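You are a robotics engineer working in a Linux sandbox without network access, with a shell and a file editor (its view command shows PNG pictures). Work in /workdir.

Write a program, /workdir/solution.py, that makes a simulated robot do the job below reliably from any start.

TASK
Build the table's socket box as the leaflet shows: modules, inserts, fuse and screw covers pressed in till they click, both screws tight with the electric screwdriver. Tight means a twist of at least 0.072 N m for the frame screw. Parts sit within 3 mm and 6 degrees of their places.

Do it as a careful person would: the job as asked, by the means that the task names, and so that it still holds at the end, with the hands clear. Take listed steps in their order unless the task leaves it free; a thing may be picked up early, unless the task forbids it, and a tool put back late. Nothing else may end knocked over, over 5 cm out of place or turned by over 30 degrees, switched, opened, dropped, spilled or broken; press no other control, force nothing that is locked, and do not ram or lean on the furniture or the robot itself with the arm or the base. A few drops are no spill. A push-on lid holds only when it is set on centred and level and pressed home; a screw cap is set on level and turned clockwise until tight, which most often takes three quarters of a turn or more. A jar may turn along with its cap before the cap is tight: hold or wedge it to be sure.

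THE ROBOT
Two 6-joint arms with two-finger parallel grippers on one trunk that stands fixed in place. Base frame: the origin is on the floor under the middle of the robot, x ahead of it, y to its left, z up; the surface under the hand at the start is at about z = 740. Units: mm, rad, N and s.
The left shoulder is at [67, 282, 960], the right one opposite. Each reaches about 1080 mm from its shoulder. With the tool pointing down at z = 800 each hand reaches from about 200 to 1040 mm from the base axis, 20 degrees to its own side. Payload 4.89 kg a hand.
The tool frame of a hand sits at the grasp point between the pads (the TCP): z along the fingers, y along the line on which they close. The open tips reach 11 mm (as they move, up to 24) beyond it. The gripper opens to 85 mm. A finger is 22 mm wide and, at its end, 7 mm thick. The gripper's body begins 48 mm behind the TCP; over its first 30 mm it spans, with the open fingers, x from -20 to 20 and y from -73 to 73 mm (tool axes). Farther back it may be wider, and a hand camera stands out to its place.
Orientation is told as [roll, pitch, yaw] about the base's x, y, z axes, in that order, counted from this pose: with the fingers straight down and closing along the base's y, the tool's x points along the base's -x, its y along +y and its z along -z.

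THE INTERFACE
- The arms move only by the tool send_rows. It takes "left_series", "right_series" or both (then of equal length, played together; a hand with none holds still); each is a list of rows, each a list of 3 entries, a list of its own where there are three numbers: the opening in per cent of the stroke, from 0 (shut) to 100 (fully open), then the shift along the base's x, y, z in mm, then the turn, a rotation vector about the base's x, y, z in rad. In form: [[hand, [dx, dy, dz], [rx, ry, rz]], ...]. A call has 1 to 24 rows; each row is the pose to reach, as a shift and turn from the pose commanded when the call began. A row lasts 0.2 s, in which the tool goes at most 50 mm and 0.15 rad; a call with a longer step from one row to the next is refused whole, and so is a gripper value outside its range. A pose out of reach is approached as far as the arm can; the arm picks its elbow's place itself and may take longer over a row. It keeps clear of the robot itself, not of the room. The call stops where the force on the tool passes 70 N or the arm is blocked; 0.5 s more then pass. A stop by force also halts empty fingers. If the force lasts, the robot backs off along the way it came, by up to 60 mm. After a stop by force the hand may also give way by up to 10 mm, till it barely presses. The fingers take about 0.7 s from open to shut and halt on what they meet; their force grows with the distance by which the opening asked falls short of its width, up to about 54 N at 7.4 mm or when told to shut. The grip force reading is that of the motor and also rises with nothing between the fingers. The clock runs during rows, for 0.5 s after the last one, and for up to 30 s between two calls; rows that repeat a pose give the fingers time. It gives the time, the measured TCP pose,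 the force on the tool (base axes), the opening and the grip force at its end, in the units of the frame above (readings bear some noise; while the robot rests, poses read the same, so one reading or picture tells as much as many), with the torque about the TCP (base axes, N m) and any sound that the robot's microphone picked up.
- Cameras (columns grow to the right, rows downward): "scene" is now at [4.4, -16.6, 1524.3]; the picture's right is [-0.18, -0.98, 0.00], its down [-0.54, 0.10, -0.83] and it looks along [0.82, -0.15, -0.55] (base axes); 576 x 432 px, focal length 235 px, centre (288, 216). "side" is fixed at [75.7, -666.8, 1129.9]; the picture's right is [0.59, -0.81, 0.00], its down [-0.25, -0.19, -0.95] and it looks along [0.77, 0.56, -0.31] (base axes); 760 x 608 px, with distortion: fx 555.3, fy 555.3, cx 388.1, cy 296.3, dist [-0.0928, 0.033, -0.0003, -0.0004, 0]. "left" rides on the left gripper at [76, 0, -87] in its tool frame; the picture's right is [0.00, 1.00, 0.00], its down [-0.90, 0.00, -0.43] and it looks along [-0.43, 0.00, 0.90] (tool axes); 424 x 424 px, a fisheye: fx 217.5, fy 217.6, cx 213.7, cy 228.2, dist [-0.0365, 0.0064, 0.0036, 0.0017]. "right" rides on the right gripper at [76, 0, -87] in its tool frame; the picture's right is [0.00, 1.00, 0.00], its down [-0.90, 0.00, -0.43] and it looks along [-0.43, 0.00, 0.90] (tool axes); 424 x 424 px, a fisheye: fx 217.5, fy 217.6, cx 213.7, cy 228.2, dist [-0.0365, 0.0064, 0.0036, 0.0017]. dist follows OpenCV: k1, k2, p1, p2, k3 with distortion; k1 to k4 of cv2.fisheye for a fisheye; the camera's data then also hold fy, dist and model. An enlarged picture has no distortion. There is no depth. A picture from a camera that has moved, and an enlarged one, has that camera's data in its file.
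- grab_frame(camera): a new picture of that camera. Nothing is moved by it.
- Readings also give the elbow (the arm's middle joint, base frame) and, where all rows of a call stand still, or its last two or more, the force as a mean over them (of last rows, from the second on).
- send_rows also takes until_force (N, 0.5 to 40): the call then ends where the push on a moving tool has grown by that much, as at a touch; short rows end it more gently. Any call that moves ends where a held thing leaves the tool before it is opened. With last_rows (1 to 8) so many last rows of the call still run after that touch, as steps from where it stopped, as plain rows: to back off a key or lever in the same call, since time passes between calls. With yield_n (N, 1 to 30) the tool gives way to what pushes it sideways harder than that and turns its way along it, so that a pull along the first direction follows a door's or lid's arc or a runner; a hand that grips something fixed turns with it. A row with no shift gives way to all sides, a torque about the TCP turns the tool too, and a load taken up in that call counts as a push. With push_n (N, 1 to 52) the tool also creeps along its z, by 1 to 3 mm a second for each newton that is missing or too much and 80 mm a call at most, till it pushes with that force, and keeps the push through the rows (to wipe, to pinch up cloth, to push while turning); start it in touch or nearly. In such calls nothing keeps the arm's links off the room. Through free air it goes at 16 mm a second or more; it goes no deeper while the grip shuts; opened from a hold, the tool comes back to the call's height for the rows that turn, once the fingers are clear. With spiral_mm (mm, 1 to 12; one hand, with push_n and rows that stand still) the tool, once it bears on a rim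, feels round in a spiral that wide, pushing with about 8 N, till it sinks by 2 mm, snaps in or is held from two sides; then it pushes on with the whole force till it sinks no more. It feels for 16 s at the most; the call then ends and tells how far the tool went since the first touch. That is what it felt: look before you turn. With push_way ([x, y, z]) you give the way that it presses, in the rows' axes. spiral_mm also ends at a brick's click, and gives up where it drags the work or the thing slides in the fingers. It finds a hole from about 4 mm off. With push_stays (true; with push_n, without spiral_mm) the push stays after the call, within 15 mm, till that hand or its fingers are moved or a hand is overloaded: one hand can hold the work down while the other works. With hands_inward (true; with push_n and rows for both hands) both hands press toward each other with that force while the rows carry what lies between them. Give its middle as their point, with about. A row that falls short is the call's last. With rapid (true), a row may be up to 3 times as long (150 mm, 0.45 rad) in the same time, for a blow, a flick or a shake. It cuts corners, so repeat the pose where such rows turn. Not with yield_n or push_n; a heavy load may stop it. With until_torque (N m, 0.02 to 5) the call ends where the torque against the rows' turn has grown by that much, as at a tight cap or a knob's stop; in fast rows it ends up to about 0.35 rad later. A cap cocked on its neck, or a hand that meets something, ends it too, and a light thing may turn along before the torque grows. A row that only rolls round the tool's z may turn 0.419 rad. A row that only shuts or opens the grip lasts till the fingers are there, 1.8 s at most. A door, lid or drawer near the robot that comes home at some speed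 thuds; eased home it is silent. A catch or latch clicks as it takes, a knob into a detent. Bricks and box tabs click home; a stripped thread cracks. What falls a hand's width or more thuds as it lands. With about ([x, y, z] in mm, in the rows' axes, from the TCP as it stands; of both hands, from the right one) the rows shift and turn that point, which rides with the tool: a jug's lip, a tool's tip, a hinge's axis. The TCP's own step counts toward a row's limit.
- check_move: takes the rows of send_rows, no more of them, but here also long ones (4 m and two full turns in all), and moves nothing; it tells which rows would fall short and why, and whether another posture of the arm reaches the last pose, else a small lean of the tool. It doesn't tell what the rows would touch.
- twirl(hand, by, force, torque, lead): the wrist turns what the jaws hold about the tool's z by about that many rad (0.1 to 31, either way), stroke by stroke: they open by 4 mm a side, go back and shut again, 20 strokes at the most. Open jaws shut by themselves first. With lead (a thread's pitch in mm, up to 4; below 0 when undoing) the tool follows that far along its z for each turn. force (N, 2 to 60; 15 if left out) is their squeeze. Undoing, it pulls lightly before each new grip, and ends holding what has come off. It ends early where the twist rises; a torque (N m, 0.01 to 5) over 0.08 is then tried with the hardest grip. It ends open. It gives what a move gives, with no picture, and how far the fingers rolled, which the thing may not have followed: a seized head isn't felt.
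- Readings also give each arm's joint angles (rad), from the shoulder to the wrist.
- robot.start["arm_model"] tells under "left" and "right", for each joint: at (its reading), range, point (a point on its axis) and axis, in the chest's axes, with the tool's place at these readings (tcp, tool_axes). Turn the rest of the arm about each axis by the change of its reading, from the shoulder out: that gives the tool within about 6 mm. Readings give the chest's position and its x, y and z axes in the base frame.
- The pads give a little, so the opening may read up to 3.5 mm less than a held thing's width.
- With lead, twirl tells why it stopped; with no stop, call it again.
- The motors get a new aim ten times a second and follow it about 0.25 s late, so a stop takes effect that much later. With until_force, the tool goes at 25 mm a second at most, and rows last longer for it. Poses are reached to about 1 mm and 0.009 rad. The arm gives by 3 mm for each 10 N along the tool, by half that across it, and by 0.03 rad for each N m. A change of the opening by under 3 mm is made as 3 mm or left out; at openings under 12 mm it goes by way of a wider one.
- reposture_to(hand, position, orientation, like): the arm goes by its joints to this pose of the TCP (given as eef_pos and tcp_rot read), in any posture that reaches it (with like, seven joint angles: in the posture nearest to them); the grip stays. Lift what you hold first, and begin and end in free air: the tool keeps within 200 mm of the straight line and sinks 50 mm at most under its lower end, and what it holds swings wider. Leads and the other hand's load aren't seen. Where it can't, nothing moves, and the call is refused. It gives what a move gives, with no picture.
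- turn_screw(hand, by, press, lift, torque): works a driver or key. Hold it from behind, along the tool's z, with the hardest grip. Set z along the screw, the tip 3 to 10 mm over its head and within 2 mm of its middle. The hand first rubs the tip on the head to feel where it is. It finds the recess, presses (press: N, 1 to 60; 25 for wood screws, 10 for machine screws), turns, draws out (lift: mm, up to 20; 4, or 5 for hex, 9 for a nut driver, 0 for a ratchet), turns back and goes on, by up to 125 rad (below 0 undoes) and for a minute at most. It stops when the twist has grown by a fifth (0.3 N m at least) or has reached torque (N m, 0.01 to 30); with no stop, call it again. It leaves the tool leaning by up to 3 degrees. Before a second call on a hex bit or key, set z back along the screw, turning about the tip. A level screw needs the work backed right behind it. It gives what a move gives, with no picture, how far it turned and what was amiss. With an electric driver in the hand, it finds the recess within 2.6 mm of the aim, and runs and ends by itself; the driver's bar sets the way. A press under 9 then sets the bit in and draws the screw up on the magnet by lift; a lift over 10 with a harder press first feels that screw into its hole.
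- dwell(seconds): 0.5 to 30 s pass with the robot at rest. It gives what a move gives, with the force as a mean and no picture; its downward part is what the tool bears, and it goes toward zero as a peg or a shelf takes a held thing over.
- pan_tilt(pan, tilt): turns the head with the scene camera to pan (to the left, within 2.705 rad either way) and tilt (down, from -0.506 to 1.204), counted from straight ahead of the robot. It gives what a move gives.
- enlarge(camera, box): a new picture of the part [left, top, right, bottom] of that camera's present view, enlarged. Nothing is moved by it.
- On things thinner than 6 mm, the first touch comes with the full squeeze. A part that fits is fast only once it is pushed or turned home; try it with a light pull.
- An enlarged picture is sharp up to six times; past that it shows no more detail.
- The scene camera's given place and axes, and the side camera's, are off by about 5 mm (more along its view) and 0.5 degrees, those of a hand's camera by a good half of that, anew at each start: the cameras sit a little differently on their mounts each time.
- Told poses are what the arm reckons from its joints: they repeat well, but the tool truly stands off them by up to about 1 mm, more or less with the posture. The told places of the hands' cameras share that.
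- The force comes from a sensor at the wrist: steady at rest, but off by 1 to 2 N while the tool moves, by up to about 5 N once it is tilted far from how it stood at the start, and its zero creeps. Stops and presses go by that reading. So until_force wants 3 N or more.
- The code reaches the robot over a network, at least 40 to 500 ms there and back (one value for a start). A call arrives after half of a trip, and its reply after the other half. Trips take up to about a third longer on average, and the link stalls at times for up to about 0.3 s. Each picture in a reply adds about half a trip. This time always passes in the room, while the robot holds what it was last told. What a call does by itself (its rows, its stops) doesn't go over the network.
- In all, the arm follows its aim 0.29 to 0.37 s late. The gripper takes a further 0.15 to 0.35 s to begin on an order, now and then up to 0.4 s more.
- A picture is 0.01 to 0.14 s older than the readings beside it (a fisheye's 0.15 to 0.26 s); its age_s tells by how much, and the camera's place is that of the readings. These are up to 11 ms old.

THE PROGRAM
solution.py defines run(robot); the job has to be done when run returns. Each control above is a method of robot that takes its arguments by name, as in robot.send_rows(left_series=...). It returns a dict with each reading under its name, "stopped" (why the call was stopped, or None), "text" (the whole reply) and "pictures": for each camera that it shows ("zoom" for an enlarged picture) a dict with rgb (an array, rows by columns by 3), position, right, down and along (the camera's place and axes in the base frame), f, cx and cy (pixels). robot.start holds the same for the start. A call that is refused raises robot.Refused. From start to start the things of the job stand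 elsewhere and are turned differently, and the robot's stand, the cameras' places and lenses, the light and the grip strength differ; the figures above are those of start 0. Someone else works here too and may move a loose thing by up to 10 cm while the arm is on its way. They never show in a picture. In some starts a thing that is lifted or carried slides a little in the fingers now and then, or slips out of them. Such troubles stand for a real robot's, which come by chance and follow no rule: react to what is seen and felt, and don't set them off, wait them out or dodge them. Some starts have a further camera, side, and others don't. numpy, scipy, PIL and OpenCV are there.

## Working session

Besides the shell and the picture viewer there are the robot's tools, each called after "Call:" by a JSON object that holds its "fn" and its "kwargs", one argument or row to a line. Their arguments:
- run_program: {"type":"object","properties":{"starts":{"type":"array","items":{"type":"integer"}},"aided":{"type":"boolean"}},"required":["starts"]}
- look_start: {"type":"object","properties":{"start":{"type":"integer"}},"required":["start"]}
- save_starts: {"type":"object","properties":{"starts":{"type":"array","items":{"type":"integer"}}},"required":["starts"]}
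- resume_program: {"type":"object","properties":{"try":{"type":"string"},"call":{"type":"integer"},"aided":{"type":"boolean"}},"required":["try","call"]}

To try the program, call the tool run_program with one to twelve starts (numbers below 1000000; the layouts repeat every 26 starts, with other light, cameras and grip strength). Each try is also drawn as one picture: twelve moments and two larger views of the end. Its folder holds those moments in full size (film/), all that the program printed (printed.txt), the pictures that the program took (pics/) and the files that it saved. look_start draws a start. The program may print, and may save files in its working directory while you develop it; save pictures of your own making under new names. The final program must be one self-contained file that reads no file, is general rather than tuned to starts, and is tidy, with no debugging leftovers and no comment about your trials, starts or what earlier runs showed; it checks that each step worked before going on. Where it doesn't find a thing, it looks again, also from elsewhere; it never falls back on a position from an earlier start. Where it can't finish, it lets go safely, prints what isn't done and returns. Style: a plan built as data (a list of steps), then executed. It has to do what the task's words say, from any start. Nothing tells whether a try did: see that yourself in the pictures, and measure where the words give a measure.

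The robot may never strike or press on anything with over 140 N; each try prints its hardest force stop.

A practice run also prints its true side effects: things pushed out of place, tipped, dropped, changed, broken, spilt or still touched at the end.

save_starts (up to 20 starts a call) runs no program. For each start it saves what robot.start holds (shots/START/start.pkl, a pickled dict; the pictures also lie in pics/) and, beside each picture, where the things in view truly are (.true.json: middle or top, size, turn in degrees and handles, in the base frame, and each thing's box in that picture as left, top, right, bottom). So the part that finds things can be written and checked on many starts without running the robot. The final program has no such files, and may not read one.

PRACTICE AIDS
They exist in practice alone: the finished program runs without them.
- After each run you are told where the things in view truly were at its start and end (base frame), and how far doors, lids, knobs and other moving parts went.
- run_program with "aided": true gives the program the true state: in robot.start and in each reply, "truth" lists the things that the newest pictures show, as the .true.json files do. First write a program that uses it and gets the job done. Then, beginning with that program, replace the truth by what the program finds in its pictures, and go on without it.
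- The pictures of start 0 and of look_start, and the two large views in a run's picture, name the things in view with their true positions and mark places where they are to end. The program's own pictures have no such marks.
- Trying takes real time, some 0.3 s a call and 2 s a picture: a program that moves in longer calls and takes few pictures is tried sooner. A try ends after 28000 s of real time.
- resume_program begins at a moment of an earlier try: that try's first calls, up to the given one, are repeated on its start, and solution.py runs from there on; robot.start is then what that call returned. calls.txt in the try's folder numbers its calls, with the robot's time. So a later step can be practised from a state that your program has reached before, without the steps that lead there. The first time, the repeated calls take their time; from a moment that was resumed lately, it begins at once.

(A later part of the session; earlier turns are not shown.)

```bash
cd /workdir; cat src/70_skills.py
```

```text
# ----------------------------------------------------------------------------
# Handling: taking things, setting them down and lining them up
# ----------------------------------------------------------------------------

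HOVER = 6.0     # how high a part waits over its place while the camera lines it up


def highest(boxes):
    return boxes.corners()[..., 2].max()


def grips(opening, width):
    """Whether the fingers have shut on something of this width."""
    return abs(opening + 0.3 - width) < 1.2 + 0.02 * width


def photos_of(arm, thing, point, radius):
    """Pictures of a thing at the hand: of what lies round this point of it, or if it is large, of all that shows."""
    if thing.kind.shape.size < 100:
        return [arm.photo(point_of(thing.place, point), radius)]
    return [arm.photo(point_of(arm.tool, (x, 0, 25)), 70) for x in (0, 85)]


def take(bench, thing, move):
    """Takes the thing in the planned grasp and lifts it clear."""
    arm, grasp, shape = bench.arms[move.side], move.grasp, thing.kind.shape
    thing.put(move.source, thing.base)
    tool = thing.place @ grasp.tools
    thing.tried.append(tool)
    hover = highest(bench.whole(thing).boxes.moved(thing.place)) + HOVER - balls_floor(tool, grasp_balls(grasp.widths))
    bench.spread(arm, grasp.widths + SPARE)
    bench.travel(arm, shifted(tool, hover * Z))
    bench.confirm(thing, photos_of(arm, thing, shape.middle, shape.size / 2 + 8))
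    tool = thing.place @ grasp.tools
    arm.reach(shifted(tool, hover * Z))
    floor = balls_floor(tool, hand_balls(grasp.widths + SPARE)) - TABLE
    met = arm.touch(hover + (floor + 6) * (floor < 5), force=4)
    note(f"  take: touched {met and round(met + floor - tool[2, 3], 1)} floor {floor:.1f} force {arm.force.round(0)}", 2)
    if floor < 5 and met and abs(met + floor - tool[2, 3]) < 2:     # so near the table, its touch tells the height best
        thing.put(shifted(thing.place, (met + floor - tool[2, 3]) * Z))
        arm.reach(thing.place @ grasp.tools)
    elif met or floor < 5:
        raise Trouble(f"the fingers did not get down to the {thing.name}")
    width = arm.grip(0)
    note(f"  take: width {width:.1f} force {arm.force.round(0)} seat {(inverse(arm.tool) @ thing.place - inverse(grasp.tools))[:3, 3].round(1)}", 2)
    if not (grips(width, grasp.widths) or move.rough and width > 2):
        thing.upset = True
        arm.grip(grasp.widths + SPARE)
        raise Trouble(f"the fingers missed the {thing.name}")
    lift = 10 + (thing.kind.sink if thing.base else 0)
    thing.base, thing.seat, thing.lodged, arm.held = arm, inverse(grasp.tools), False, thing
    arm.rise(lift, 5)


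def see_held(bench, arm, pictures):
    """Finds how the held thing sits between the fingers, in which it may have slid."""
    thing = arm.held
    shape, views, before = bench.whole(thing), [View(picture, bench.boxes(thing)) for picture in pictures], thing.place
    place, support = locate_held(shape, before, views)
    note(f"  #{shot(f'held {thing.name} {support:.2f}', views[-1], shape, before, place)} held {support:.2f} {((place - before)[:3, 3] @ arm.tool[:3, :3]).round(1)} {np.degrees(turn_vector(place[:3, :3] @ before[:3, :3].T) @ arm.tool[:3, 1]):.1f} {true_of(arm, thing, place)}", 1 + (support > thing.kind.seen + 0.1 and gap(place, before)[0] < 1.5))
    if support < thing.kind.seen - 0.15:
        raise Trouble(f"the {thing.name} does not show between the fingers")
    thing.put(place, arm)


def let_go(bench, arm, base=None):
    thing, balls = arm.held, grasp_balls(round(arm.opening))
    thing.put(thing.place, base)
    arm.held = None
    arm.grip(arm.opening + SPARE)
    arm.rise(highest(bench.whole(thing).boxes.moved(thing.place)) + 2 * HOVER - balls_floor(arm.tool, balls))


def set_down(bench, arm, target):
    """Stands the held thing on the table."""
    thing, over, shape = arm.held, shifted(target, 10 * Z), arm.held.kind.shape
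    bench.travel(arm, over @ inverse(thing.seat))
    with suppress(Trouble):
        see_held(bench, arm, photos_of(arm, thing, shape.middle, shape.size / 2 + 10))
    arm.reach(over @ inverse(thing.seat), 5)
    touched = arm.feel(20, 1.2)
    note(f"  set down {touched} {thing.place[2, 3] - target[2, 3]:.1f}", 2)
    if not touched:
        raise Trouble(f"the {thing.name} did not come down on the table")
    let_go(bench, arm)
    thing.put(thing.kind.rested(thing.place))


def shove(bench, thing):
    """Pushes a thing that lies too near others out into the open, with the shut fingers; False if none gets behind it."""
    boxes, balls, body = bench.boxes(thing), hand_balls(0), thing.kind.shape.boxes.moved(thing.place).points(8)
    middle, slack, best = body.mean(0), 3 + 3 * thing.upset, (np.inf, None)
    for way in heading(np.radians(np.arange(0, 360, 15))):
        path = np.arange(0, 200, 10)[:, None] * way
        passing = boxes.distance(body + path[:, None]).min(1)
        path = path[np.minimum.accumulate(passing) > min(passing[0], 3) - 1.5]
        room = (np.minimum(boxes.distance(middle + path + 20 * Z), bench.top.inland(middle + path))
                - 20 * remoteness(thing, shifted(thing.place, path)))
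        steps = np.argmax(room - 0.15 * path @ way - 999 * (path @ way < 15))
        axes = leanings()[np.abs(np.sin(2 * np.arccos((leanings()[:, :, 1] @ way).clip(-1, 1)))) < 0.1]
        hands = balls[:, :3] @ axes.swapaxes(1, 2)
        floors = (hands[..., 2] - balls[:, 3]).min(1)
        low = hands[..., 2] - balls[:, 3] - floors[:, None] < body[:, 2].max() - TABLE
        back = np.where(low, hands @ way + balls[:, 3], -99).max(1) + ((middle - body) @ way).max() + slack
        aside = np.cross(way, Z)
        tools = pose(middle * (1, 1, 0) + (TABLE + 1.5 - floors)[:, None] * Z - back[:, None] * way
                     - (tip_length(0) * axes[:, :, 2] @ aside)[:, None] * aside, axes)
        for side in SIDES if steps > 1 else ():
            costs = pose_costs(side, shifted(tools, path[:steps + 1, None]), balls, boxes).max(0)
            costs += (0.15 * path[steps] @ way - room[steps]) / 20
            best = min(best, (costs.min(), (side, tools[costs.argmin()], path[steps])), key=lambda pair: pair[0])
    if best[1] is None:
        return False
    side, tool, shift = best[1]
    note(f"shove {thing.name} {side} {shift.round(0)} cost {best[0]:.2f}")
    arm, hover = bench.arms[side], body[:, 2].max() - TABLE + HOVER
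    bench.spread(arm, 0)
    bench.travel(arm, shifted(tool, hover * Z))
    if arm.touch(hover + 8, force=4) is None or arm.tool[2, 3] > tool[2, 3] + 1:
        raise Trouble(f"the fingers did not get down beside the {thing.name}")
    arm.rise(1)
    arm.line(shifted(arm.aim, shift + slack * unit(shift)), 5, until_force=10)
    thing.put(shifted(thing.place, (arm.tool - tool)[:3, 3] * (1, 1, 0) - slack * unit(shift)))
    thing.upset, thing.last = True, None
    arm.reach(shifted(arm.aim, -3 * unit(shift)))
    arm.rise(hover + HOVER)
    return True


def fetch(bench, thing, seat, base=None):
    """Gets the thing into a hand that can bring it to this seat on the base, or on the table.

    Gives that arm, and the seat as it is best turned for it.
    """
    if isinstance(thing.base, Arm):
        return thing.base, seat
    for attempt in range(6):
        known, goal = thing.base is not None or bench.inspect(thing), seat if base is None else base.place @ seat
        halt = thing.upset and attempt == 0 and thing.place[2, 2] < 0.9      # out in the open, it can be seen better
        move = known and (plan_move(bench, thing, goal, 0, halt) or plan_move(bench, thing, goal, FALL) or plan_tow(bench, thing))
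        if not move:
            if not shove(bench, thing):
                make_room(bench, thing)
            continue
        note(f"{thing.name}: {describe(move)}")
        arm = bench.arms[move.side]
        take(bench, thing, move)
        if move.arrives:
            return arm, seat @ inverse(goal) @ move.target
        set_down(bench, arm, move.target)
        thing.upset |= move.rough
    raise Trouble(f"the {thing.name} can't be brought to its place")


def relocate(bench, thing, limit=900, kept=Boxes()):
    """Sets the thing down in a roomy place within this stretch, clear of what is kept; False if that can't be done.

    Small things make way for a large one.
    """
    shape, ways = thing.kind.shape, laid_along(thing, thing.kind.rests[:1], np.arange(-2, 3) * 0.1)
    small = [other for other in bench.movable() if other.kind.shape.size < 100 < shape.size]
    places, room = free_places(bench.top, thing.kind, ways, bench.boxes(thing, *small) + kept)
    crowding = [shape.boxes.distance(point_of(inverse(places), other.place[:3, 3])) < other.kind.shape.size / 2 + 15
                for other in small]
    spare = limit - stretch_for(thing, places)
    unfit = (room < 10) | (spare < 15) | (thing.name == "housing") & (np.abs(places[..., 1, 3]) > 150)    # both arms work on it
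    costs = (np.maximum(70 - spare, 0) + 2 * np.maximum(35 - room, 0) + np.where(unfit, np.inf, 0)
             + 40 * sum(crowding) + 0.3 * np.linalg.norm((places - thing.place)[..., :3, 3], axis=-1))
    best = np.unravel_index(costs.argmin(), costs.shape)
    note(f"relocate {thing.name} {stretch_for(thing, thing.place):.0f} > {stretch_for(thing, places[best]):.0f} at {places[best][:2, 3]} cost {costs.min():.0f} {[other.name for other, where in zip(small, crowding) if where[best]]}")
    possible = np.isfinite(costs[best]) and all(relocate(bench, other, kept=shape.boxes.moved(places[best]))
                                                for other, where in zip(small, crowding) if where[best])
    if not (possible and plan_move(bench, thing, places[best])):
        return False
    set_down(bench, *fetch(bench, thing, places[best]))
    return True


def make_room(bench, thing):
    """Takes away the nearest thing that keeps the hands from this one."""
    body = thing.kind.shape.boxes.moved(thing.place)
    distances = {other: other.kind.shape.boxes.moved(other.place).distance(body.points()).min()
                 for other in bench.movable() if other is not thing}
    near = [other for other in sorted(distances, key=distances.get) if distances[other] < 50]
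    if not any(relocate(bench, other, kept=body.grown(40)) for other in near):
        raise Trouble(f"no hand gets at the {thing.name}")


def bring_near(bench, thing, limit):
    """Stands the thing upright where no arm has to stretch farther than the limit for it, unless it stands so."""
    if not bench.inspect(thing) or stretch_for(thing, thing.place) > limit or thing.place[2, 2] < 0.9:
        relocate(bench, thing, limit)
        if not bench.inspect(thing) or thing.place[2, 2] < 0.9:
            raise Trouble(f"the {thing.name} does not stand upright")


def choose_place(bench, housing):
    bring_near(bench, housing, 965)


def line_up(bench, arm, base, seat):
    """Holds the thing at this seat on the base, by what the hand's camera shows of both."""
    thing, root, shape = arm.held, base.root, arm.held.kind.shape
    bench.travel(arm, base.place @ seat @ inverse(thing.seat))
    for _ in range(4):
        pictures = photos_of(arm, thing, -thing.kind.height(UPRIGHT) * Z, shape.size / 2 + 22)
        see_held(bench, arm, pictures)
        if np.mean(View(pictures[0], bench.boxes(thing)).tells(shape, thing.place) or 1) < thing.kind.told:
            thing.upset = True
            raise Trouble(f"the {thing.name} is held the wrong way round")
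        bench.confirm(root, pictures, 4.0)
        if base is not root:
            sights = [(View(pictures[0], bench.boxes(base)), bench.whole(base))]
            place, _ = fit(sights, base.place, firmness(Z, 0.3, 0.5 / base.kind.shape.size, 0.05, 0.001), (5, 3, 2))
            note(f"  base {_:.2f} {(place - base.place)[:3, 3].round(1)}", 2)
            base.put(place, base.base)
        distance, angle = gap(base.place @ seat, thing.place)
        note(f"  line up {(base.place @ seat - thing.place)[:3, 3].round(2)} {angle:.3f}", 2)
        arm.reach(base.place @ seat @ inverse(thing.seat))
        if distance < 1.5 and angle < 0.02:
            return


def aim_bit(bench, arm, base, seat):
    """Holds the driver at this seat on the base. Its body hides the bit from the hand's camera,
    so a touch beside the place tells the bit's height, and the head's camera the rest."""
    driver, root, ground, target = arm.held, base.root, base.base or base, base.place @ seat
    aside = math.copysign(13, (inverse(ground.place) @ target)[0, 3]) * ground.place[:3, 0]
    bench.travel(arm, shifted(target, aside + HOVER * Z) @ inverse(driver.seat))
    if arm.touch(35) is None:
        raise Trouble(f"the bit does not meet the {ground.name}")
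    error = highest(ground.kind.shape.boxes) - (inverse(ground.place) @ driver.place)[2, 3]
    note(f"  bit height {error:.1f}")
    driver.put(shifted(driver.place, error * Z), arm)
    arm.reach(shifted(target, aside) @ inverse(driver.seat))
    arm.reach(target @ inverse(driver.seat))
    picture = bench.head.photo(target[:3, 3] + 20 * Z, arm)
    view = View(picture, bench.boxes(root))
    place, score = locate(bench.whole(root), root.place, [view], 24, 0.02, lift=0.1)
    note(f"  #{shot(f'head {root.name} {score:.2f}', view, bench.whole(root), root.place, place)} head {root.name} {score:.2f} {(place - root.place)[:3, 3].round(1)}", 1 + (score > 0.6))
    picture.place = shifted(picture.place, (target - place @ inverse(root.place) @ target)[:3, 3])
    place, support = locate(driver.kind.shape, driver.place, [View(picture)], 10, 0, lift=0.1)
    note(f"  #{shot(f'head driver {support:.2f}', View(picture), driver.kind.shape, driver.place, place)} head driver {support:.2f} {(place - driver.place)[:3, 3].round(1)} {(1000 * turn_vector(place[:3, :3] @ driver.place[:3, :3].T)).round(0)}", 1)
    if min(score, support) > 0.5:       # else the arm is in the view, and the bit has to feel its way
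        driver.put(shifted(driver.place, (place - driver.place)[:3, 3]), arm)
        arm.reach(target @ inverse(driver.seat))


def find_hole(bench, arm, stand, seat):
    """Dips the driver's bit into the hole in its stand, trying spot after spot round this seat."""
    aim_bit(bench, arm, stand, seat)
    start = arm.aim
    for nudge in sorted(grid([X, Y], 10, 5), key=lambda nudge: np.linalg.norm(nudge * (1, 1.3, 0))):
        arm.reach(shifted(start, nudge))
        met = arm.touch(HOVER + 4)
        note(f"  hole {nudge[:2]} {met and round(start[2, 3] - HOVER - met, 1)}")
        if met is None or met < start[2, 3] - HOVER - 2.5:
            return
    raise Trouble("the bit does not find the hole in its stand")


# ----------------------------------------------------------------------------
# Assembling: putting parts in, pressing them home and driving the screws
# ----------------------------------------------------------------------------

def put_in(bench, thing, base, seat):
    """Puts the thing into its place on the base, as far as it goes lightly."""
    kind = thing.kind
    if thing.lodged:
        relocate(bench, thing)
    if thing.base is base:
        return
    arm, seat = fetch(bench, thing, shifted(seat, (kind.sink - kind.guided) * Z), base)
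    seat = shifted(seat, (kind.guided - kind.sink) * Z)
    (find_hole if thing.name == "driver" else line_up)(bench, arm, base, shifted(seat, (kind.sink + HOVER) * Z))

    def sunk():
        return kind.sink - (inverse(base.place @ seat) @ thing.place)[2, 3]

    depths = np.arange(1, kind.sink - sunk() + 2, 0.5)
    room = clearance(arm.side, shifted(arm.tool, -depths[:, None] * Z), grasp_balls(round(arm.opening)), bench.boxes(thing))
    deepest = sunk() + depths[np.argmax(np.append(room, 0) < 1) - 1]
    arm.heard = ""
    arm.feel(deepest - sunk())
    note(f"  in: touched {bool(arm.stopped)} sunk {sunk():.1f} of {deepest:.1f} force {arm.force.round(0)} {arm.heard}")
    for feeling in ({}, {"spiral_mm": 3}, {"spiral_mm": 6}):
        before = -np.inf
        while before + 1 < sunk() < kind.sure + 1 and "snap" not in arm.heard:
            before = sunk()
            was = arm.tool  # dev
            arm.push(8, **feeling)
            note(f"  push {feeling.get('spiral_mm', 0)}: sunk {sunk():.1f} moved {(arm.tool - was)[:3, 3].round(1)} {(arm.stopped or '')[30:60]} {arm.heard}")
    if not (kind.sure < sunk() < kind.sink + 6 or "snap" in arm.heard):
        raise Trouble(f"the {thing.name} does not go in")
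    if kind.springs:
        for force in itertools.takewhile(lambda _: "snap" not in arm.heard, (20, 30, 40)):
            arm.push(force)
            note(f"  push hard {force}: sunk {sunk():.1f} {arm.force} {arm.heard}")
        arm.push(3)     # takes the load off again
    thing.clicked = "snap" in arm.heard
    standing = shifted(seat, (kind.sink - sunk()) * Z)
    base.root.put(shifted(base.root.place, (thing.place - base.place @ standing)[:3, 3] * (1, 1, 0)))
    let_go(bench, arm, base)
    thing.seat = standing if kind.tops else seat


def finger_on(bench, thing, point):
    """An arm and its pose for pressing with the finger tips on this point of the thing."""
    balls, axes = hand_balls(thing.kind.pressing), thing.place[:3, :3] @ leanings()
    tips = balls[:28, :3] @ axes.swapaxes(1, 2)
    low = tips[..., 2] < tips[..., 2].min(1, keepdims=True) + 0.5
    touch = (tips * low[..., None]).sum(1) / low.sum(1)[:, None] - 1.5 * Z
    tools = pose(point_of(thing.place, point) - touch, axes)
    square = np.abs(leanings()[:, :2, 1]).max(1) > 0.99
    costs = {arm: pose_costs(side, shifted(tools, 2.5 * Z), balls, bench.boxes(), 2) + np.where(square, 0, np.inf)
             + 0.1 * (arm.aim[0, 3] < 500) + 0.05 * np.abs(Posture(side, tools).roll - Posture(side, arm.aim).roll)
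             for side, arm in bench.arms.items()}
    arm = min(costs, key=lambda arm: costs[arm].min())
    if not np.isfinite(costs[arm].min()):
        raise Trouble(f"no finger gets to the {thing.name}")
    return arm, tools[costs[arm].argmin()]


def press(bench, thing, seat):
    """Presses the thing home with the finger tips, ever harder, till it clicks or is down."""
    kind, standing = thing.kind, thing.seat[2, 3] - seat[2, 3]
    home = shifted(thing.seat, -standing * Z)
    for point in kind.tops:
        thing.seat = home
        arm, tool = finger_on(bench, thing, point)
        thing.seat = shifted(home, standing * Z)
        over = highest(kind.shape.boxes) - point[2] + kind.sink + HOVER
        bench.spread(arm, kind.pressing)
        bench.travel(arm, shifted(tool, over * Z))
        arm.heard = ""
        touched = arm.feel(over + 6)
        height, force = arm.tool[2, 3] - tool[2, 3], 0  # dev
        first = height  # dev
        height = arm.tool[2, 3] - tool[2, 3]
        for force in (20, 30, 40, 52) if touched and height < max(standing, 0) + 4 else ():
            arm.push(force)
            height = arm.tool[2, 3] - tool[2, 3]
            thing.clicked |= "snap" in arm.heard
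            if height < 1.5 and (thing.clicked or not kind.clicks):
                break
        note(f"  press {arm.side} lean {np.degrees(np.arccos(min(1, -tool[2, 2]))):.0f}: first {first:.1f}, at {touched and force} N {height:.1f} {arm.force.round(0)} {arm.heard}")
        arm.reach(shifted(tool, over * Z))
        if not touched:
            thing.lose()
            raise Trouble(f"the {thing.name} is not in its place")
        if height > 2.2 or kind.clicks and not thing.clicked:
            thing.seat, thing.lodged = shifted(home, height / len(kind.tops) * Z), height > kind.sink / 2
            raise Trouble(f"the {thing.name} does not go home")
    thing.seat = home


def fit_in(bench, thing, base, seat):
    put_in(bench, thing, base, seat)
    press(bench, thing, seat)


def nip(bench, insert):
    """Takes an insert that lies loose in a pocket by its top edge, with the finger tips on the carrier's face.

    Gives the arm, and how far the insert stood out of the pocket.
    """
    carrier, options = insert.base, []
    spot, rim = insert.seat[:3, 3] * (1, 1, 0), carrier.kind.tops[0]
    for side, hold, sign in itertools.product(SIDES, insert.kind.holds[:2], (1, -1)):
        seat = pose(spot + rim + tip_length(hold.width) * Z, tool_axes(sign * hold.closing, -Z))
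        cost = pose_costs(side, shifted(carrier.place @ seat, 3 * Z)[None], grasp_balls(hold.width), bench.boxes(insert))[0]
        options.append((cost + 0.2 * hold.closing[0] + 0.2 * (bench.arms[side].aim[0, 3] < 500), side, hold.width, seat))
    cost, side, width, seat = min(options, key=lambda option: option[0])
    if not np.isfinite(cost):
        raise Trouble(f"no hand gets at the {insert.name}")
    arm, over = bench.arms[side], max(insert.seat[2, 3] + insert.kind.tops[0][2] - rim[2], CATCH) + HOVER
    bench.spread(arm, 0)
    bench.travel(arm, shifted(carrier.place @ seat, over * Z))
    insert.seat = pose(spot + rim + CATCH * Z - insert.kind.tops[0], insert.seat[:3, :3])
    bench.confirm(carrier, photos_of(arm, carrier, rim, 40))
    for _ in range(3):
        levels = []
        for opening in (0, width + 5):
            arm.reach(shifted(carrier.place @ seat, over * Z))
            arm.grip(opening)
            levels.append((arm.touch(over + 5, 1.0) or np.nan) - tip_length(arm.opening))
        height, over = levels[0] - levels[1], CATCH + HOVER
        note(f"  nip {side} w{width} stands {height:.2f} face {levels[1] - point_of(carrier.place, rim)[2]:.1f}")
        if not height > 1.5:
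            insert.lose()
            raise Trouble(f"the {insert.name} is not in the {carrier.name}")
        if grips(arm.grip(0), width):
            insert.put(arm.tool @ inverse(seat) @ shifted(insert.seat, (height - CATCH) * Z), arm)
            arm.held = insert
            if arm.line(shifted(arm.aim, (insert.kind.sink + HOVER) * Z), 4) and grips(arm.opening, width):
                return arm, height
            insert.base, insert.seat, arm.held = carrier, pose(spot + rim + CATCH * Z - insert.kind.tops[0]), None
            arm.grip(width + 5)
    raise Trouble(f"the {insert.name} does not come out of the {carrier.name}")


def find_left_pocket(bench, carrier):
    """Tells the carrier's pockets apart, which look alike: an insert comes to rest higher in its own, on the catch."""
    insert = bench[LEFT_INSERTS[carrier.name]]
    if insert.base is not carrier:
        bring_near(bench, carrier, 905)
    put_in(bench, insert, carrier, pose((-POCKET_X, 0, 12)))
    arm, height = nip(bench, insert)
    carrier.put(carrier.place @ carrier.kind.alike()[int(height < CATCH)])
    carrier.keyed = 0.2 < abs(height - CATCH) < 1.5
    set_down(bench, arm, nearest_stop(bench, arm))
    if not carrier.keyed:
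        raise Trouble(f"the pockets of the {carrier.name} can't be told apart")


def fit_carrier(bench, carrier, base, seat):
    if not carrier.keyed:
        find_left_pocket(bench, carrier)
    fit_in(bench, carrier, base, seat)


def driver_over(screw):
    """The driver's poses over the screw's head, at every heading."""
    return pose(point_of(screw.place, (SCREW_TOP + HOVER) * Z)) @ screw.kind.alike()


def take_driver(bench, driver):
    """Takes the driver from its stand, in a grasp with which the arm gets to both screws."""
    grasps, boxes = grasps_of(driver.kind), bench.boxes(driver)
    stages = [driver.place[None], shifted(driver.place, driver.kind.sink * Z)[None]]
    stages += [driver_over(bench[name]) for name in ("screw 1", "screw 2")]
    costs = {side: 4 * grasps.costs + repeats(driver, driver.place @ grasps.tools)
             + sum(grasp_costs(side, places, grasps, boxes).min(0) for places in stages) for side in SIDES}
    side = min(costs, key=lambda side: costs[side].min())
    if not np.isfinite(costs[side].min()):
        raise Trouble("no arm gets both to the driver and to the screws")
    move = Move(side, grasps[costs[side].argmin()], driver.place, driver.place, True, costs[side].min())
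    note(f"driver: {describe(move)}")
    take(bench, driver, move)


def draw_out(arm, free_force, free_torque):
    """Lifts the bit out of a screw. The twist that is left clamps it there, so the hand yields to that while it pulls lightly."""
    lowest = arm.tool[2, 3]
    for k in range(30):
        pull, twist = (free_force - arm.force)[2], (arm.torque - free_torque)[2]
        note(f"    draw {arm.tool[2, 3] - lowest:.1f} pull {pull:.1f} twist {twist:.2f}", 2)
        if arm.tool[2, 3] > lowest + RECESS and pull < 2.5:
            return
        lift, spin = np.clip(0.45 * (4.5 + k / 10 - pull), -1, 5), np.clip(0.025 * twist, -0.008, 0.008)
        arm.line(twisted(arm.aim, np.concatenate([lift * Z, spin * Z]), arm.aim[:3, 3]))
    raise Trouble("the bit sticks in the screw")


def tighten(bench, screw, base, seat):
    """Presses the driver's bit into the screw. That starts the motor, and its clutch clicks once the screw is tight."""
    driver = bench["driver"]
    put_in(bench, screw, base, shifted(seat, THREAD * Z))       # in case that it has fallen out
    if not isinstance(driver.base, Arm):
        take_driver(bench, driver)
    arm, places = driver.base, driver_over(screw)
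    tools = places @ inverse(driver.seat)
    costs = (pose_costs(arm.side, tools, grasp_balls(round(arm.opening)), bench.boxes(driver))
             + 0.1 * np.abs(Posture(arm.side, tools).roll - Posture(arm.side, arm.aim).roll))
    hover = inverse(screw.place) @ places[costs.argmin()]
    aim_bit(bench, arm, screw, hover)
    spots = grid([X, Y], 10, 0.5)       # where the recess may be; the head's camera tells least about the way ahead
    odds = prior = np.exp(-((spots / (4, 2.5, 1)) ** 2).sum(1) / 2) + 0.005
    for _ in range(14):
        nudge = max(spots, key=lambda spot: odds @ (np.linalg.norm(spots - spot, axis=1) < 2.05))
        over = shifted(screw.place @ hover, nudge)
        arm.reach(over @ inverse(driver.seat))
        arm.heard, free = "", (arm.force, arm.torque)
        arm.touch(HOVER + 13, 0.8)
        offset = driver.place[:3, 3] - point_of(screw.place, SCREW_TOP * Z)
        away, depth = np.linalg.norm((spots - offset)[:, :2], axis=1), -offset[2]
        for _ in range(5 if 1 < depth < 7.3 else 0):
            arm.push(12, rows=8)
            if "click" in arm.heard:
                break
        height = driver.place[2, 3] - point_of(base.place @ seat, (SCREW_TOP - RECESS) * Z)[2]
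        note(f"  tighten nudge {nudge[:2]} at {offset[:2].round(1)} depth {depth:.1f} height {height:.1f} {arm.heard} {arm.force}")
        odds = odds * np.where(away > 4.3 if depth > 3.5 else (away > 1.8) & (away < 6), 1, 0.04)
        if depth < -1.2:        # the driver has slid down between the fingers
            driver.put(shifted(driver.place, depth * Z), arm)
            odds = prior
        draw_out(arm, *free)
        arm.reach(over @ inverse(driver.seat))
        if "click" in arm.heard and abs(height) < 2.5:
            screw.seat = shifted(screw.seat, (seat - screw.seat)[2, 3] * Z)
            return
        if depth > 11:
            screw.lose()
            raise Trouble(f"the {screw.name} is not in its hole")
    raise Trouble(f"the {screw.name} does not tighten")


def empty_hand(bench, arm):
    """Lifts the hand out of a trouble, and puts down what it still holds."""
    for rank in range(4):
        thing = arm.held
        if thing and arm.grip(0) < min(hold.width for hold in thing.kind.holds) / 2:
            arm.held = None
            thing.lose()
        with suppress(Trouble):
            arm.rise(30 if arm.tool[2, 3] < TABLE + 150 else 0)
            if arm.held is bench["driver"]:
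                put_in(bench, arm.held, bench["stand"], DRIVER_SEAT)
            elif arm.held:
                set_down(bench, arm, nearest_stop(bench, arm, rank))
        if not arm.held:
            return
    raise Trouble(f"the {arm.held.name} can't be put down")
```

```bash
cd /workdir; cat src/80_plan.py src/55_bench.py dev/r2.py dev/res.sh src/05_dev.py
```

```text
# ----------------------------------------------------------------------------
# The plan
# ----------------------------------------------------------------------------

@dataclass
class Step:
    """One step of the job: a skill, the thing that it works on, and where on which other thing that belongs."""
    skill: callable
    thing: str
    base: str = None
    seat: np.ndarray = None

    def __str__(self):
        return f"{self.skill.__name__.replace('_', ' ')} the {self.thing}"

    def perform(self, bench):
        self.skill(bench, bench[self.thing], *([bench[self.base], self.seat] if self.base else []))


PLAN = [
    Step(choose_place, "housing"),
    Step(fit_in, "inlet", "housing", pose((-SLOT_X, 0, 7), turn(math.pi * Z))),
    Step(fit_in, "grommet", "housing", pose((SLOT_X, 0, 7))),
    Step(fit_in, "switch", "housing", pose((BAYS[0], 0, 10))),
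    Step(fit_in, "mains 1", "housing", pose((BAYS[1], 0, 10))),
    Step(fit_in, "mains 2", "housing", pose((BAYS[2], 0, 10))),
    Step(fit_in, "charger", "housing", pose((BAYS[3], 0, 10))),
    Step(fit_carrier, "grey carrier", "housing", pose((BAYS[4], 0, 10))),
    Step(fit_carrier, "beige carrier", "housing", pose((BAYS[5], 0, 10))),
    Step(fit_in, "fuse", "switch", pose((FUSE_X, 0, 14))),
    Step(fit_in, "blue insert", "grey carrier", pose((-POCKET_X, 0, 12))),
    Step(fit_in, "yellow insert", "grey carrier", pose((POCKET_X, 0, 12))),
    Step(fit_in, "purple insert", "beige carrier", pose((-POCKET_X, 0, 12))),
    Step(fit_in, "green insert", "beige carrier", pose((POCKET_X, 0, 12))),
    Step(fit_in, "frame", "housing", pose((0, 0, 25.5))),
    Step(put_in, "screw 1", "frame", pose((-SCREW_X, 0, THREAD - 0.3))),
    Step(put_in, "screw 2", "frame", pose((SCREW_X, 0, THREAD - 0.3))),
    Step(tighten, "screw 1", "frame", pose((-SCREW_X, 0, -0.3))),
    Step(tighten, "screw 2", "frame", pose((SCREW_X, 0, -0.3))),
    Step(put_in, "driver", "stand", DRIVER_SEAT),
    Step(fit_in, "cover 1", "frame", pose((-SCREW_X, 0, 10.5))),
    Step(fit_in, "cover 2", "frame", pose((SCREW_X, 0, 10.5))),
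]
OFFSETS = (0, 0, 60, -60, 30, -30)     # from how far aside the table is looked over, at each attempt


def carry_out(bench, step):
    """Does the step; after a trouble, with emptied hands and a new look at the table, it tries again."""
    for attempt, offset in enumerate(OFFSETS):
        try:
            if attempt or bench.top is None:
                for arm in bench.arms.values():
                    empty_hand(bench, arm)
                bench.survey(offset)
            step.perform(bench)
            return True
        except Trouble as trouble:
            print(f"{step}: {trouble}")
    return False


def withdraw(bench, arm):
    """Takes the hand away, empty. What can't be put in a proper place is lowered till it bears, and let go there."""
    with suppress(Trouble):
        empty_hand(bench, arm)
    with suppress(Trouble):
        if arm.held:
            arm.feel(arm.tool[2, 3] - TABLE, 3)
            let_go(bench, arm)
        bench.park(arm)


def run(robot):
    bench, steps = Bench(robot), list(PLAN)
    while steps and carry_out(bench, steps[0]):
        steps.pop(0)
    for arm in bench.arms.values():
        withdraw(bench, arm)
    print("Not done: " + "; ".join(map(str, steps)) if steps else "The socket box is built.")


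# ----------------------------------------------------------------------------
# The bench: what is known about the things, and how to go and look at them
# ----------------------------------------------------------------------------

THINGS = ["leaflet", "stand", "driver", "housing", "frame", "block", "switch", "mains 1", "mains 2",
          "charger", "grey carrier", "beige carrier", "inlet", "grommet", "fuse", "blue insert",
          "yellow insert", "purple insert", "green insert", "cover 1", "cover 2", "screw 1", "screw 2"]
DRIVER_SEAT = pose([0, 0, 82.5 - BIT])
LOOKING_DISTANCE = 165.0
BOUNCE = 120.0      # how far a small part may go if it falls out of the hand


class Thing:
    """One thing on the table. Once it sits in another, or in a hand, it goes where that one goes."""

    def __init__(self, name):
        self.name, self.kind = name, KINDS[name.rstrip(" 12")]
        self.base, self.seat = None, None
        self.keyed = False      # whether it must keep its heading, although it looks the same either way
        self.clicked = False
        self.lodged = False     # whether it is caught on the rim of its place
        self.upset = False      # whether it is in doubt which way up it lies
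        self.last = None        # its pose when it got lost
        self.tried = []         # the tool poses in which it has been taken, or missed

    @property
    def place(self):
        return self.seat if self.base is None else self.base.place @ self.seat

    @property
    def root(self):
        return self if self.base is None else self.base.root

    def alike(self):
        return self.kind.alike()[:1 if self.keyed else None]

    def put(self, place, base=None):
        self.base, self.seat = base, place if base is None else inverse(base.place) @ place

    def lose(self):
        self.last, self.upset, self.keyed, self.lodged = self.place, True, False, False
        self.put(None)

    def is_on(self, other):
        return self is other or isinstance(self.base, Thing) and self.base.is_on(other)


class Bench:
    def __init__(self, robot):
        self.arms = {side: Arm(robot, side) for side in SIDES}
        self.head = Head(robot)
        self.things = {name: Thing(name) for name in THINGS}
        self.top = None

    def __getitem__(self, name):
        return self.things[name]

    def movable(self):
        """The known parts that lie on the table."""
        return [thing for thing in self.things.values() if thing.kind.holds and thing.base is None and thing.seat is not None]

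    def boxes(self, *without):
        """The bulk of all known things but these, and what sits on them."""
        known = [thing for thing in self.things.values()
                 if thing.seat is not None and not any(map(thing.is_on, without))]
        return sum((thing.kind.shape.boxes.moved(thing.place) for thing in known), Boxes())

    def whole(self, thing):
        """The thing's shape together with all that sits on it."""
        shape = Shape(thing.kind.shape.spacing).add(thing.kind.shape, pose())
        shape.tells = thing.kind.shape.tells
        for other in self.things.values():
            if other.base is thing:
                shape.add(self.whole(other), other.seat)
        return shape

    def travel(self, arm, goal):
        """Takes the hand to the goal through free air; the other arm keeps out of the way."""
        for other in self.arms.values():
            if other is not arm:
                self.park(other)
        self._go(arm, goal)

    def spread(self, arm, opening):
        """Opens or shuts the empty hand, where there is room for that."""
        balls = np.vstack([hand_balls(round(arm.opening)), hand_balls(opening)])
        if abs(arm.opening - opening) > 1:
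            if clearance(arm.side, arm.aim[None], balls, self.boxes())[0] < 3:
                self.park(arm)
            arm.grip(opening)

    def park(self, arm):
        self._go(arm, pose([460, -450 * SIDES[arm.side], 1050], DOWN))

    def bare_way(self, thing, goal):
        """Two points by which a small thing is carried to the goal over bare table, so that a slip does least harm."""
        if thing.kind.shape.size > 100:
            return ()
        ground = np.dstack([*np.meshgrid(np.arange(480, 1240, 8), np.arange(-760, 760, 8), indexing="ij"), np.full((95, 190), TABLE + 5)])
        reach = thing.kind.shape.size / 3 + 25
        housing = self["housing"].kind.shape.boxes.moved(self["housing"].place)
        risk = 1 + sum(weight * (1 - room).clip(0, 1) for weight, room in (
            (6, self.boxes(thing).distance(ground) / reach), (12, housing.distance(ground) / reach),
            (8, self.top.inland(ground) / reach), (4, self.top.inland(ground) / BOUNCE)))
        points = np.vstack([thing.place[:2, 3], goal[:2], ground[18:58:4, 20:172:4, :2].reshape(-1, 2)])
        legs = points[:, None] + np.linspace(0.02, 0.98, 25)[:, None, None, None] * (points - points[:, None])
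        costs = (look_up(risk[None], 0, (legs - ground[0, 0, :2])[..., ::-1] / 8).mean(0)
                 * np.linalg.norm(points - points[:, None], axis=-1))
        total = costs[0, :, None] + costs + costs[:, 1]
        return points[[k for k in np.unravel_index(total.argmin(), total.shape) if k > 1]]

    def _go(self, arm, goal):
        distance, angle = gap(goal, arm.aim)
        if distance < 1 and angle < 0.01:
            return
        balls, boxes = hand_balls(round(arm.opening)), self.boxes(arm.held)
        if arm.held:
            load = apply(arm.held.seat, self.whole(arm.held).boxes.points())
            balls = np.vstack([balls, np.pad(load, ((0, 0), (0, 1)))])
        vias = self.bare_way(arm.held, point_of(goal, arm.held.seat[:3, 3])) if arm.held and distance > 60 else ()
        rows = route(arm.side, arm.aim, goal, balls, boxes, 0 if arm.held else 90, vias)
        if rows is None:
            raise Trouble(f"the {arm.side} arm finds no free way")
        near = sum(distance < 45 and angle < 0.01 for distance, angle in (gap(row, goal) for row in rows[1:]))
        near *= balls_floor(goal, balls) < TABLE + 70       # low down, it may meet a thing that has been moved
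        if not (arm.send(rows[:len(rows) - near]) and arm.send(rows[len(rows) - near:], until_force=9)):
            raise Trouble(f"the {arm.side} arm did not get through ({arm.stopped})")
        if gap(arm.tool, goal)[0] > 2.5:
            arm.reach(goal)

    def _overview(self, offset):
        """Pictures of the whole table from above; the cameras are set up on the way."""
        pictures = []
        for side, arm in self.arms.items():
            stations = [(770, 0.0, 715, y) for y in (520, 312, 104)] + [(900, 0.25, 955, y) for y in (104, 312, 520)]
            taken, ready = [], arm.table is not None
            self.spread(arm, STROKE)
            for x, lean, target, y in stations:
                y = offset - y * SIDES[side]
                self.travel(arm, pose([x - abs(offset) / 2, y, 1035], turn(-lean * Y) @ DOWN))
                ready = ready or calibrate(arm)
                taken.append(arm.photo(np.array([target, y, TABLE + 10]), 165))
            arm.table = np.median([picture.rgb[120:300:4, 120:300:4] for picture in taken], (0, 1, 2)) + 3
            for picture in taken:
                picture.table, picture.place = arm.table, arm.camera(picture.tool)
            pictures += taken
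        return pictures

    def survey(self, offset=0.0):
        """Finds every loose thing: first where it was, else anywhere on the table."""
        pictures = self._overview(offset)
        self.top = TopView(pictures, Boxes())
        loose = [thing for thing in self.things.values() if thing.base is None]
        for thing in loose:
            if thing.seat is not None:
                place, score = locate_in(pictures, self.boxes(thing), self.whole(thing), thing.place,
                                         min(thing.kind.swing(thing.place), 0.1))
                thing.put(place)
                if score < thing.kind.seen:
                    thing.lose()
        for thing in loose:
            if thing.name == "driver" and thing.seat is None:
                stand = self["stand"]
                stand.put(stand.place @ stand.kind.alike()[int(stand.place[1, 0] > 0)])
                thing.put(stand.place @ DRIVER_SEAT, stand)
            elif thing.seat is None:
                place, _ = TopView(pictures, self.boxes()).find(thing.kind, self.whole(thing), thing.kind.rests * thing.upset)
                note(f"found {thing.name} {_:.2f} {place is not None and place[:3, 3].round()}") if _ < 0.6 or thing.upset else None
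                thing.put(place)
        for picture in pictures:
            picture.cache.clear()

    def viewpoint(self, thing, points, directions):
        """An arm, its pose and one of the points to see the thing at, as nearly as can be from its direction."""
        boxes, others, best = self.boxes(), self.boxes(thing), (np.inf, None)
        for (side, arm), angle in itertools.product(self.arms.items(), (0.4, 0.15)):
            sight = np.array([-math.sin(angle), 0, math.cos(angle)])
            for point, direction in zip(points, directions):
                eyes = point - LOOKING_DISTANCE * leanings() @ sight
                tools = pose(eyes - leanings() @ arm.mount[:3, 3], leanings())
                costs = (np.arccos((unit(eyes - point) @ direction).clip(-1, 1)) + 0.1 * (arm.aim[0, 3] < 500)
                         + 0.03 * np.abs(Posture(side, tools).roll - Posture(side, arm.aim).roll)
                         + 0.1 * np.arccos(-tools[:, 2, 2].clip(-1, 1)) + 0.3 * ~Posture(side, shifted(tools, 50 * Z)).ok)
                order = [k for k in np.argsort(costs) if costs[k] < best[0]]
                free = clearance(side, tools[order], hand_balls(STROKE), boxes) > 12
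                corners, close = point + 5 * np.array([X, -X, Y, -Y]) + 2 * Z, others.near(point, LOOKING_DISTANCE)
                for k in itertools.compress(order, free):
                    cost = costs[k] + close.hide(corners, eyes[k]).mean()
                    best = min(best, (cost, (arm, tools[k], point)), key=lambda pair: pair[0])
        if best[1] is None:
            raise Trouble(f"there is no place to see the {thing.name} from")
        return best[1]

    def look_at(self, thing, points, directions, margin):
        """Views of the thing from close by, from the handiest of these directions."""
        arm, tool, point = self.viewpoint(thing, points, directions)
        self.travel(arm, tool)
        shape = thing.kind.shape
        points = [point_of(thing.place, shape.middle)] if shape.size < 100 else [point, *apply(thing.place, [-150 * X, 150 * X])]
        self.looking = arm  # dev
        return [View(arm.photo(point, min(shape.size / 2 + margin, 90)), self.boxes(thing)) for point in points]

    def inspect(self, thing):
        """Takes a close look at a loose thing: just where it lies, and which way round. In doubt, it looks from all sides.

        False if it is there, but lies in none of its usual ways, as when it leans on something.
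        """
        if thing.seat is None:
            raise Trouble(f"the {thing.name} is not in sight")
        kind, shape = thing.kind, self.whole(thing)
        thing.put(kind.rested(thing.place))
        middle, before = point_of(thing.place, shape.middle), thing.place if thing.last is None else thing.last
        tells = [(point_of(thing.place, point), unit(thing.place[:3, :3] @ normal + Z))
                 for point, normal, _ in kind.shape.tells[:2] if thing.place[2, :3] @ normal > -0.5]
        views = self.look_at(thing, *zip(*(tells or [(middle, Z)])), 10)
        place, score, lead = recognise(kind, shape, [thing.place], views, 6, before)
        note(f"  #{shot(f'inspect {thing.name} {score:.2f}', views[0], shape, thing.place, place)} inspect {thing.name} {score:.2f} lead {lead:.1f} {(place - thing.place)[:3, 3].round(1)} {true_of(self.looking, thing, place)}", 2)
        if thing.upset or lead < 1.2 or score < kind.seen + 0.2 * (len(kind.rests) > 1):
            way = thing.place[:3, np.abs(thing.place[2, :3]).argmin()]
            for side in (way, np.cross(way, Z), -way, np.cross(Z, way)):
                with suppress(Trouble):
                    views += self.look_at(thing, [middle], [unit(side + Z)], 24)
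            guesses = kind.laid(thing.place, kind.rests)
            place, score, lead = recognise(kind, shape, guesses, views, 24, before, 1.5 * (not thing.upset))
            note(f"  #{[shot(f'round {thing.name} {score:.2f}', view, shape, thing.place, place) for view in views[1:]][0]} round {thing.name} {score:.2f} lead {lead:.1f} {(place - thing.place)[:3, 3].round(1)} {true_of(self.looking, thing, place)}")
            if score < kind.seen + 0.05:
                if thing.upset and thing.last is not None and score > 0.3:
                    return False
                thing.lose()
                raise Trouble(f"the {thing.name} is not where it was")
        thing.put(kind.rested(place))
        thing.upset, thing.last = lead < 1.2, None
        return True

    def confirm(self, thing, pictures, reach=5.0):
        """Corrects the place of a thing that isn't held by these pictures, if it shows in them."""
        def within(reach, swing):
            return locate(shape, thing.place, views, reach, min(thing.kind.swing(thing.place), swing))

        if thing.base is None:
            thing.put(thing.kind.rested(thing.place))
        shape, views = self.whole(thing), [View(picture, self.boxes(thing)) for picture in pictures]
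        if sum(len(view.outline(shape, thing.place)[0]) for view in views) < 25:
            return
        place, score = within(reach, 0.1)
        jump = shape.size < 100 and gap(place, thing.place)[0] > 2.5        # a glint or a shadow may have misled it
        for reach, swing, margin in ((1.5, 0.03, -0.08 * jump), (20, 0.3, 0.1)):
            if score < thing.kind.seen + 0.2 or margin < 0:
                other = within(reach, swing)
                place, score = other if other[1] > score + margin else (place, score)
        if shape.size > 100:
            place = settle(shape, place, thing.place[2, 3], views)
        note(f"  #{shot(f'confirm {thing.name} {score:.2f}', views[0], shape, thing.place, place)} confirm {thing.name} {score:.2f} {(place - thing.place)[:3, 3].round(1)}", 1 + (score > thing.kind.seen + 0.1))
        if score < thing.kind.seen:
            raise Trouble(f"the {thing.name} is not where it was")
        thing.put(place, thing.base)
VERBOSE=1
def run(robot):
    b=restore(robot,RUN,CK) if RUN else Bench(Counting(robot))
    if 'FIX' in globals(): exec(FIX)
    for k,st in list(enumerate(PLAN))[FROM:UPTO]:
        if b.top is not None: checkpoint(b,f'{k} {st}')
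        if not carry_out(b,st): print('FAILED at',k,st); break
    else: print('ALL DONE')
    for arm in b.arms.values():
        withdraw(b, arm)
    checkpoint(b,'end')
# usage: res.sh file RUN CK [extra python]
cd /workdir; (echo; echo "RUN,CK='$2',$3"; echo "$4") > /tmp/res.py; sh dev/mk.sh $1 /tmp/res.py
VERBOSE = 1
DEBUG = []
def note(text, level=1):
    if level <= VERBOSE: print(text)
def describe(m):
    def lean(t): return round(math.degrees(math.acos(min(1,-t[2,2])))*(1 if t[2,0]>=0 else -1))
    return f"{m.side[0]} w{m.grasp.widths:.0f} {lean(m.source@m.grasp.tools)}>{lean(m.target@m.grasp.tools)} c{m.cost:.1f}"+("" if m.arrives else f" via {m.target[:2,3].round(0)} z{m.target[2,2]:.0f}")
SHOTS = []
def shot(label, view, shape, guess, place):
    import pickle
    p = view.picture
    im = cv2.resize((255 * (p.rgb / 255.) ** 0.75).astype('u1'), None, fx=1.5, fy=1.5, interpolation=cv2.INTER_CUBIC)
    pts, ac, w = view.outline(shape, place)
    for q, ww in zip(p.project(pts), w):
        cv2.circle(im, tuple(np.round(((q + .5) * 1.5 - .5) * 8).astype(int)), 7, (255, 255, 0) if ww > 0.5 else (0, 255, 255), -1, cv2.LINE_AA, 3)
    im = np.ascontiguousarray(im[::-1, ::-1]); n = len(SHOTS); SHOTS.append(label)
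    cv2.putText(im, f'{n} {label}', (4, 22), 0, 0.75, (0, 255, 255), 2)
    cv2.imwrite(f'd{n:03d}.jpg', im[:, :, ::-1], [cv2.IMWRITE_JPEG_QUALITY, 85])
    pickle.dump(dict(label=label, picture=dict(rgb=p.rgb, place=p.place, f=p.f, centre=p.centre, tool=p.tool, opening=p.opening, table=p.table),
                     blockers=(view.blockers.poses, view.blockers.halves), edges=shape.edges.astype('f4'), spots=shape.spots.astype('f4'), colours=shape.colours,
                     boxes=(shape.boxes.poses, shape.boxes.halves), guess=guess, place=place), open(f'd{n:03d}.pkl', 'wb'))
    return n
def note(text, level=1):
    open('trace.txt', 'a').write(text + '\n')
    if level <= VERBOSE: print(text)
def trace(arm, goal, rows, options):
    note(f"      {arm.side[0]} n{len(rows)} d{np.round(rows[-1][1], 1)} at {arm.tool[:3, 3].round(1)} err {(arm.tool - goal)[:3, 3].round(2)} {(1000 * turn_vector(arm.tool[:3, :3] @ goal[:3, :3].T)).round(0)} F{arm.force.round(0)} w{arm.opening} {options or ''} {arm.stopped or ''} {[l for l in arm.text.splitlines() if l.startswith('heard')] or ''}", 9)
class Counting:
    def __init__(s, robot, n=0): s._r, s.n, s.start, s.Refused, s.last = robot, n, robot.start, robot.Refused, robot.start
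    def __getattr__(s, name):
        f = getattr(s._r, name)
        def g(**k):
            r = f(**k); s.n += 1; s.last = r
            for t in r.get('truth') or []: TRUTH[t['name'] + str(t.get('id', ''))] = t
            return r
        return g
TRUTH = {}
def checkpoint(b, label):
    import pickle
    n = b.arms['left'].robot.n
    st = dict(things={k: (None if t.base is None else getattr(t.base, 'name', None) or t.base.side, t.seat) for k, t in b.things.items()},
              arms={s: {k: (v.name if k == 'held' and v else v) for k, v in a.__dict__.items() if k != 'robot'} for s, a in b.arms.items()},
              on_table=b.top.on_table, n=n, head=dict(b.head.whole.__dict__), flags={k: {f: v for f, v in t.__dict__.items() if f not in ('kind', 'base', 'seat')} for k, t in b.things.items()})
    pickle.dump(st, open(f'ck{n}.pkl', 'wb')); note(f'ck {n} {label}', 2)
def restore(robot, run, n):
    import pickle, glob
    st = pickle.load(open(glob.glob(f"/workdir/runs/{run}/ck{n}.pkl")[-1], 'rb'))
    robot = Counting(robot, n)
    b = Bench.__new__(Bench); b.things = {k: Thing(k) for k in THINGS}; b.arms = {}
    for s, d in st['arms'].items():
        a = b.arms[s] = Arm.__new__(Arm); a.__dict__.update(d); a.robot = robot; a.heard = ''; a.torque = getattr(a, 'torque', np.zeros(3)); a.held = a.held and b.things[a.held]
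    for k, (base, seat) in st['things'].items():
        b[k].base, b[k].seat = base and (b.things.get(base) or b.arms[base]), seat
    for k, f in st.get('flags', {}).items(): b[k].__dict__.update(f)
    import re
    lay = int(re.search(r'start(\d+)', run).group(1))
    b.head = Head.__new__(Head); b.head.robot = robot
    if 'head' in st: b.head.whole = st['head']
    else:
        lens = pickle.load(open(f'/workdir/shots/{lay}/start.pkl', 'rb'))['pictures']['scene']
        b.head.whole = Picture(np.asarray(lens["rgb"]), camera_place(lens), lens["f"], np.array([lens["cx"], lens["cy"]]))
    if isinstance(b.head.whole, dict): b.head.whole = Picture(**b.head.whole)
    b.top = TopView.__new__(TopView); b.top.on_table = st['on_table']
    return b
def true_of(arm, thing, place):
    ts = arm.robot.last.get('truth') or []
    ts = [t for t in ts if 'centre' in t]
    if not ts: return ''
    t = min(ts, key=lambda t: np.linalg.norm(np.array(t['centre']) - place[:3, 3]))
    d = np.array(t['centre']) - place[:3, 3]
    return f"true-est {d.round(1)} tilt {t.get('tilt')}/{np.degrees(np.arccos(np.clip(place[2, 2], -1, 1))):.0f}" if np.linalg.norm(d) < 25 else ''
```

```bash
cd /workdir; sed -n 520,600p runs/068_start63/calls.txt | cut -c1-200; grep -n 'ck ' runs/069_start63/trace.txt | tail -12; ls runs/069_start63 | head -40
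```

```text
520 1043.1 s send_rows
521 1047.2 s send_rows
522 1048.7 s send_rows
523 1049.8 s send_rows
524 1051.1 s send_rows
525 1052.4 s send_rows
526 1057.4 s send_rows
527 1060.2 s send_rows
528 1060.2 s enlarge
529 1062.3 s send_rows
530 1062.4 s enlarge
531 1064.4 s send_rows
532 1066.7 s send_rows
533 1068.3 s send_rows
534 1070.6 s send_rows
535 1072.1 s send_rows
536 1073.2 s send_rows
537 1074.6 s send_rows
538 1076.7 s send_rows
539 1080.3 s send_rows
540 1081.9 s send_rows
541 1083.2 s send_rows
542 1084.5 s send_rows
543 1087.4 s send_rows
544 1089.3 s send_rows
545 1089.4 s enlarge
546 1089.5 s enlarge
547 1089.7 s enlarge
548 1093.0 s send_rows
549 1094.8 s send_rows
550 1097.8 s send_rows
551 1097.9 s enlarge
552 1098.0 s enlarge
553 1099.5 s send_rows
554 1103.1 s send_rows
555 1104.7 s send_rows
556 1105.8 s send_rows
557 1107.7 s send_rows
558 1108.9 s send_rows
559 1111.8 s send_rows
560 1115.6 s send_rows
561 1115.7 s enlarge
562 1115.8 s enlarge
563 1119.8 s send_rows
564 1119.9 s enlarge
565 1120.0 s enlarge
566 1122.7 s send_rows
567 1124.7 s send_rows
568 1126.4 s send_rows
569 1130.5 s send_rows
570 1132.2 s send_rows
571 1133.6 s send_rows
572 1137.7 s send_rows
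573 1141.7 s send_rows
574 1143.7 s send_rows
575 1144.9 s send_rows
576 1146.6 s send_rows
577 1148.3 s send_rows
578 1149.9 s send_rows
579 1151.6 s send_rows
580 1152.7 s send_rows
581 1153.7 s send_rows
582 1154.9 s send_rows
583 1156.0 s send_rows
584 1157.1 s send_rows
585 1158.2 s send_rows
586 1159.2 s send_rows
587 1160.3 s send_rows
588 1161.4 s send_rows
589 1163.7 s send_rows
590 1164.7 s send_rows
591 1166.2 s send_rows
592 1169.5 s send_rows
593 1172.1 s send_rows
594 1172.2 s enlarge
595 1174.3 s send_rows
596 1174.3 s enlarge
597 1176.3 s send_rows
598 1176.4 s enlarge
599 1178.1 s send_rows
600 1178.2 s enlarge
139:ck 125 4 fit in the mains 1
172:ck 150 5 fit in the mains 2
209:ck 177 6 fit in the charger
241:ck 201 7 fit carrier the grey carrier
348:ck 288 8 fit carrier the beige carrier
461:ck 378 9 fit in the fuse
506:ck 411 10 fit in the blue insert
545:ck 438 11 fit in the yellow insert
586:ck 467 12 fit in the purple insert
623:ck 495 13 fit in the green insert
666:ck 526 14 fit in the frame
719:ck 573 end
calls.txt
ck125.pkl
ck150.pkl
ck177.pkl
ck201.pkl
ck288.pkl
ck34.pkl
ck378.pkl
ck411.pkl
ck438.pkl
ck467.pkl
ck495.pkl
ck526.pkl
ck573.pkl
ck65.pkl
ck96.pkl
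d000.jpg
d000.pkl
d001.jpg
d001.pkl
d002.jpg
d002.pkl
d003.jpg
d003.pkl
d004.jpg
d004.pkl
d005.jpg
d005.pkl
d006.jpg
d006.pkl
d007.jpg
d007.pkl
d008.jpg
d008.pkl
d009.jpg
d009.pkl
d010.jpg
d010.pkl
d011.jpg
d011.pkl
```

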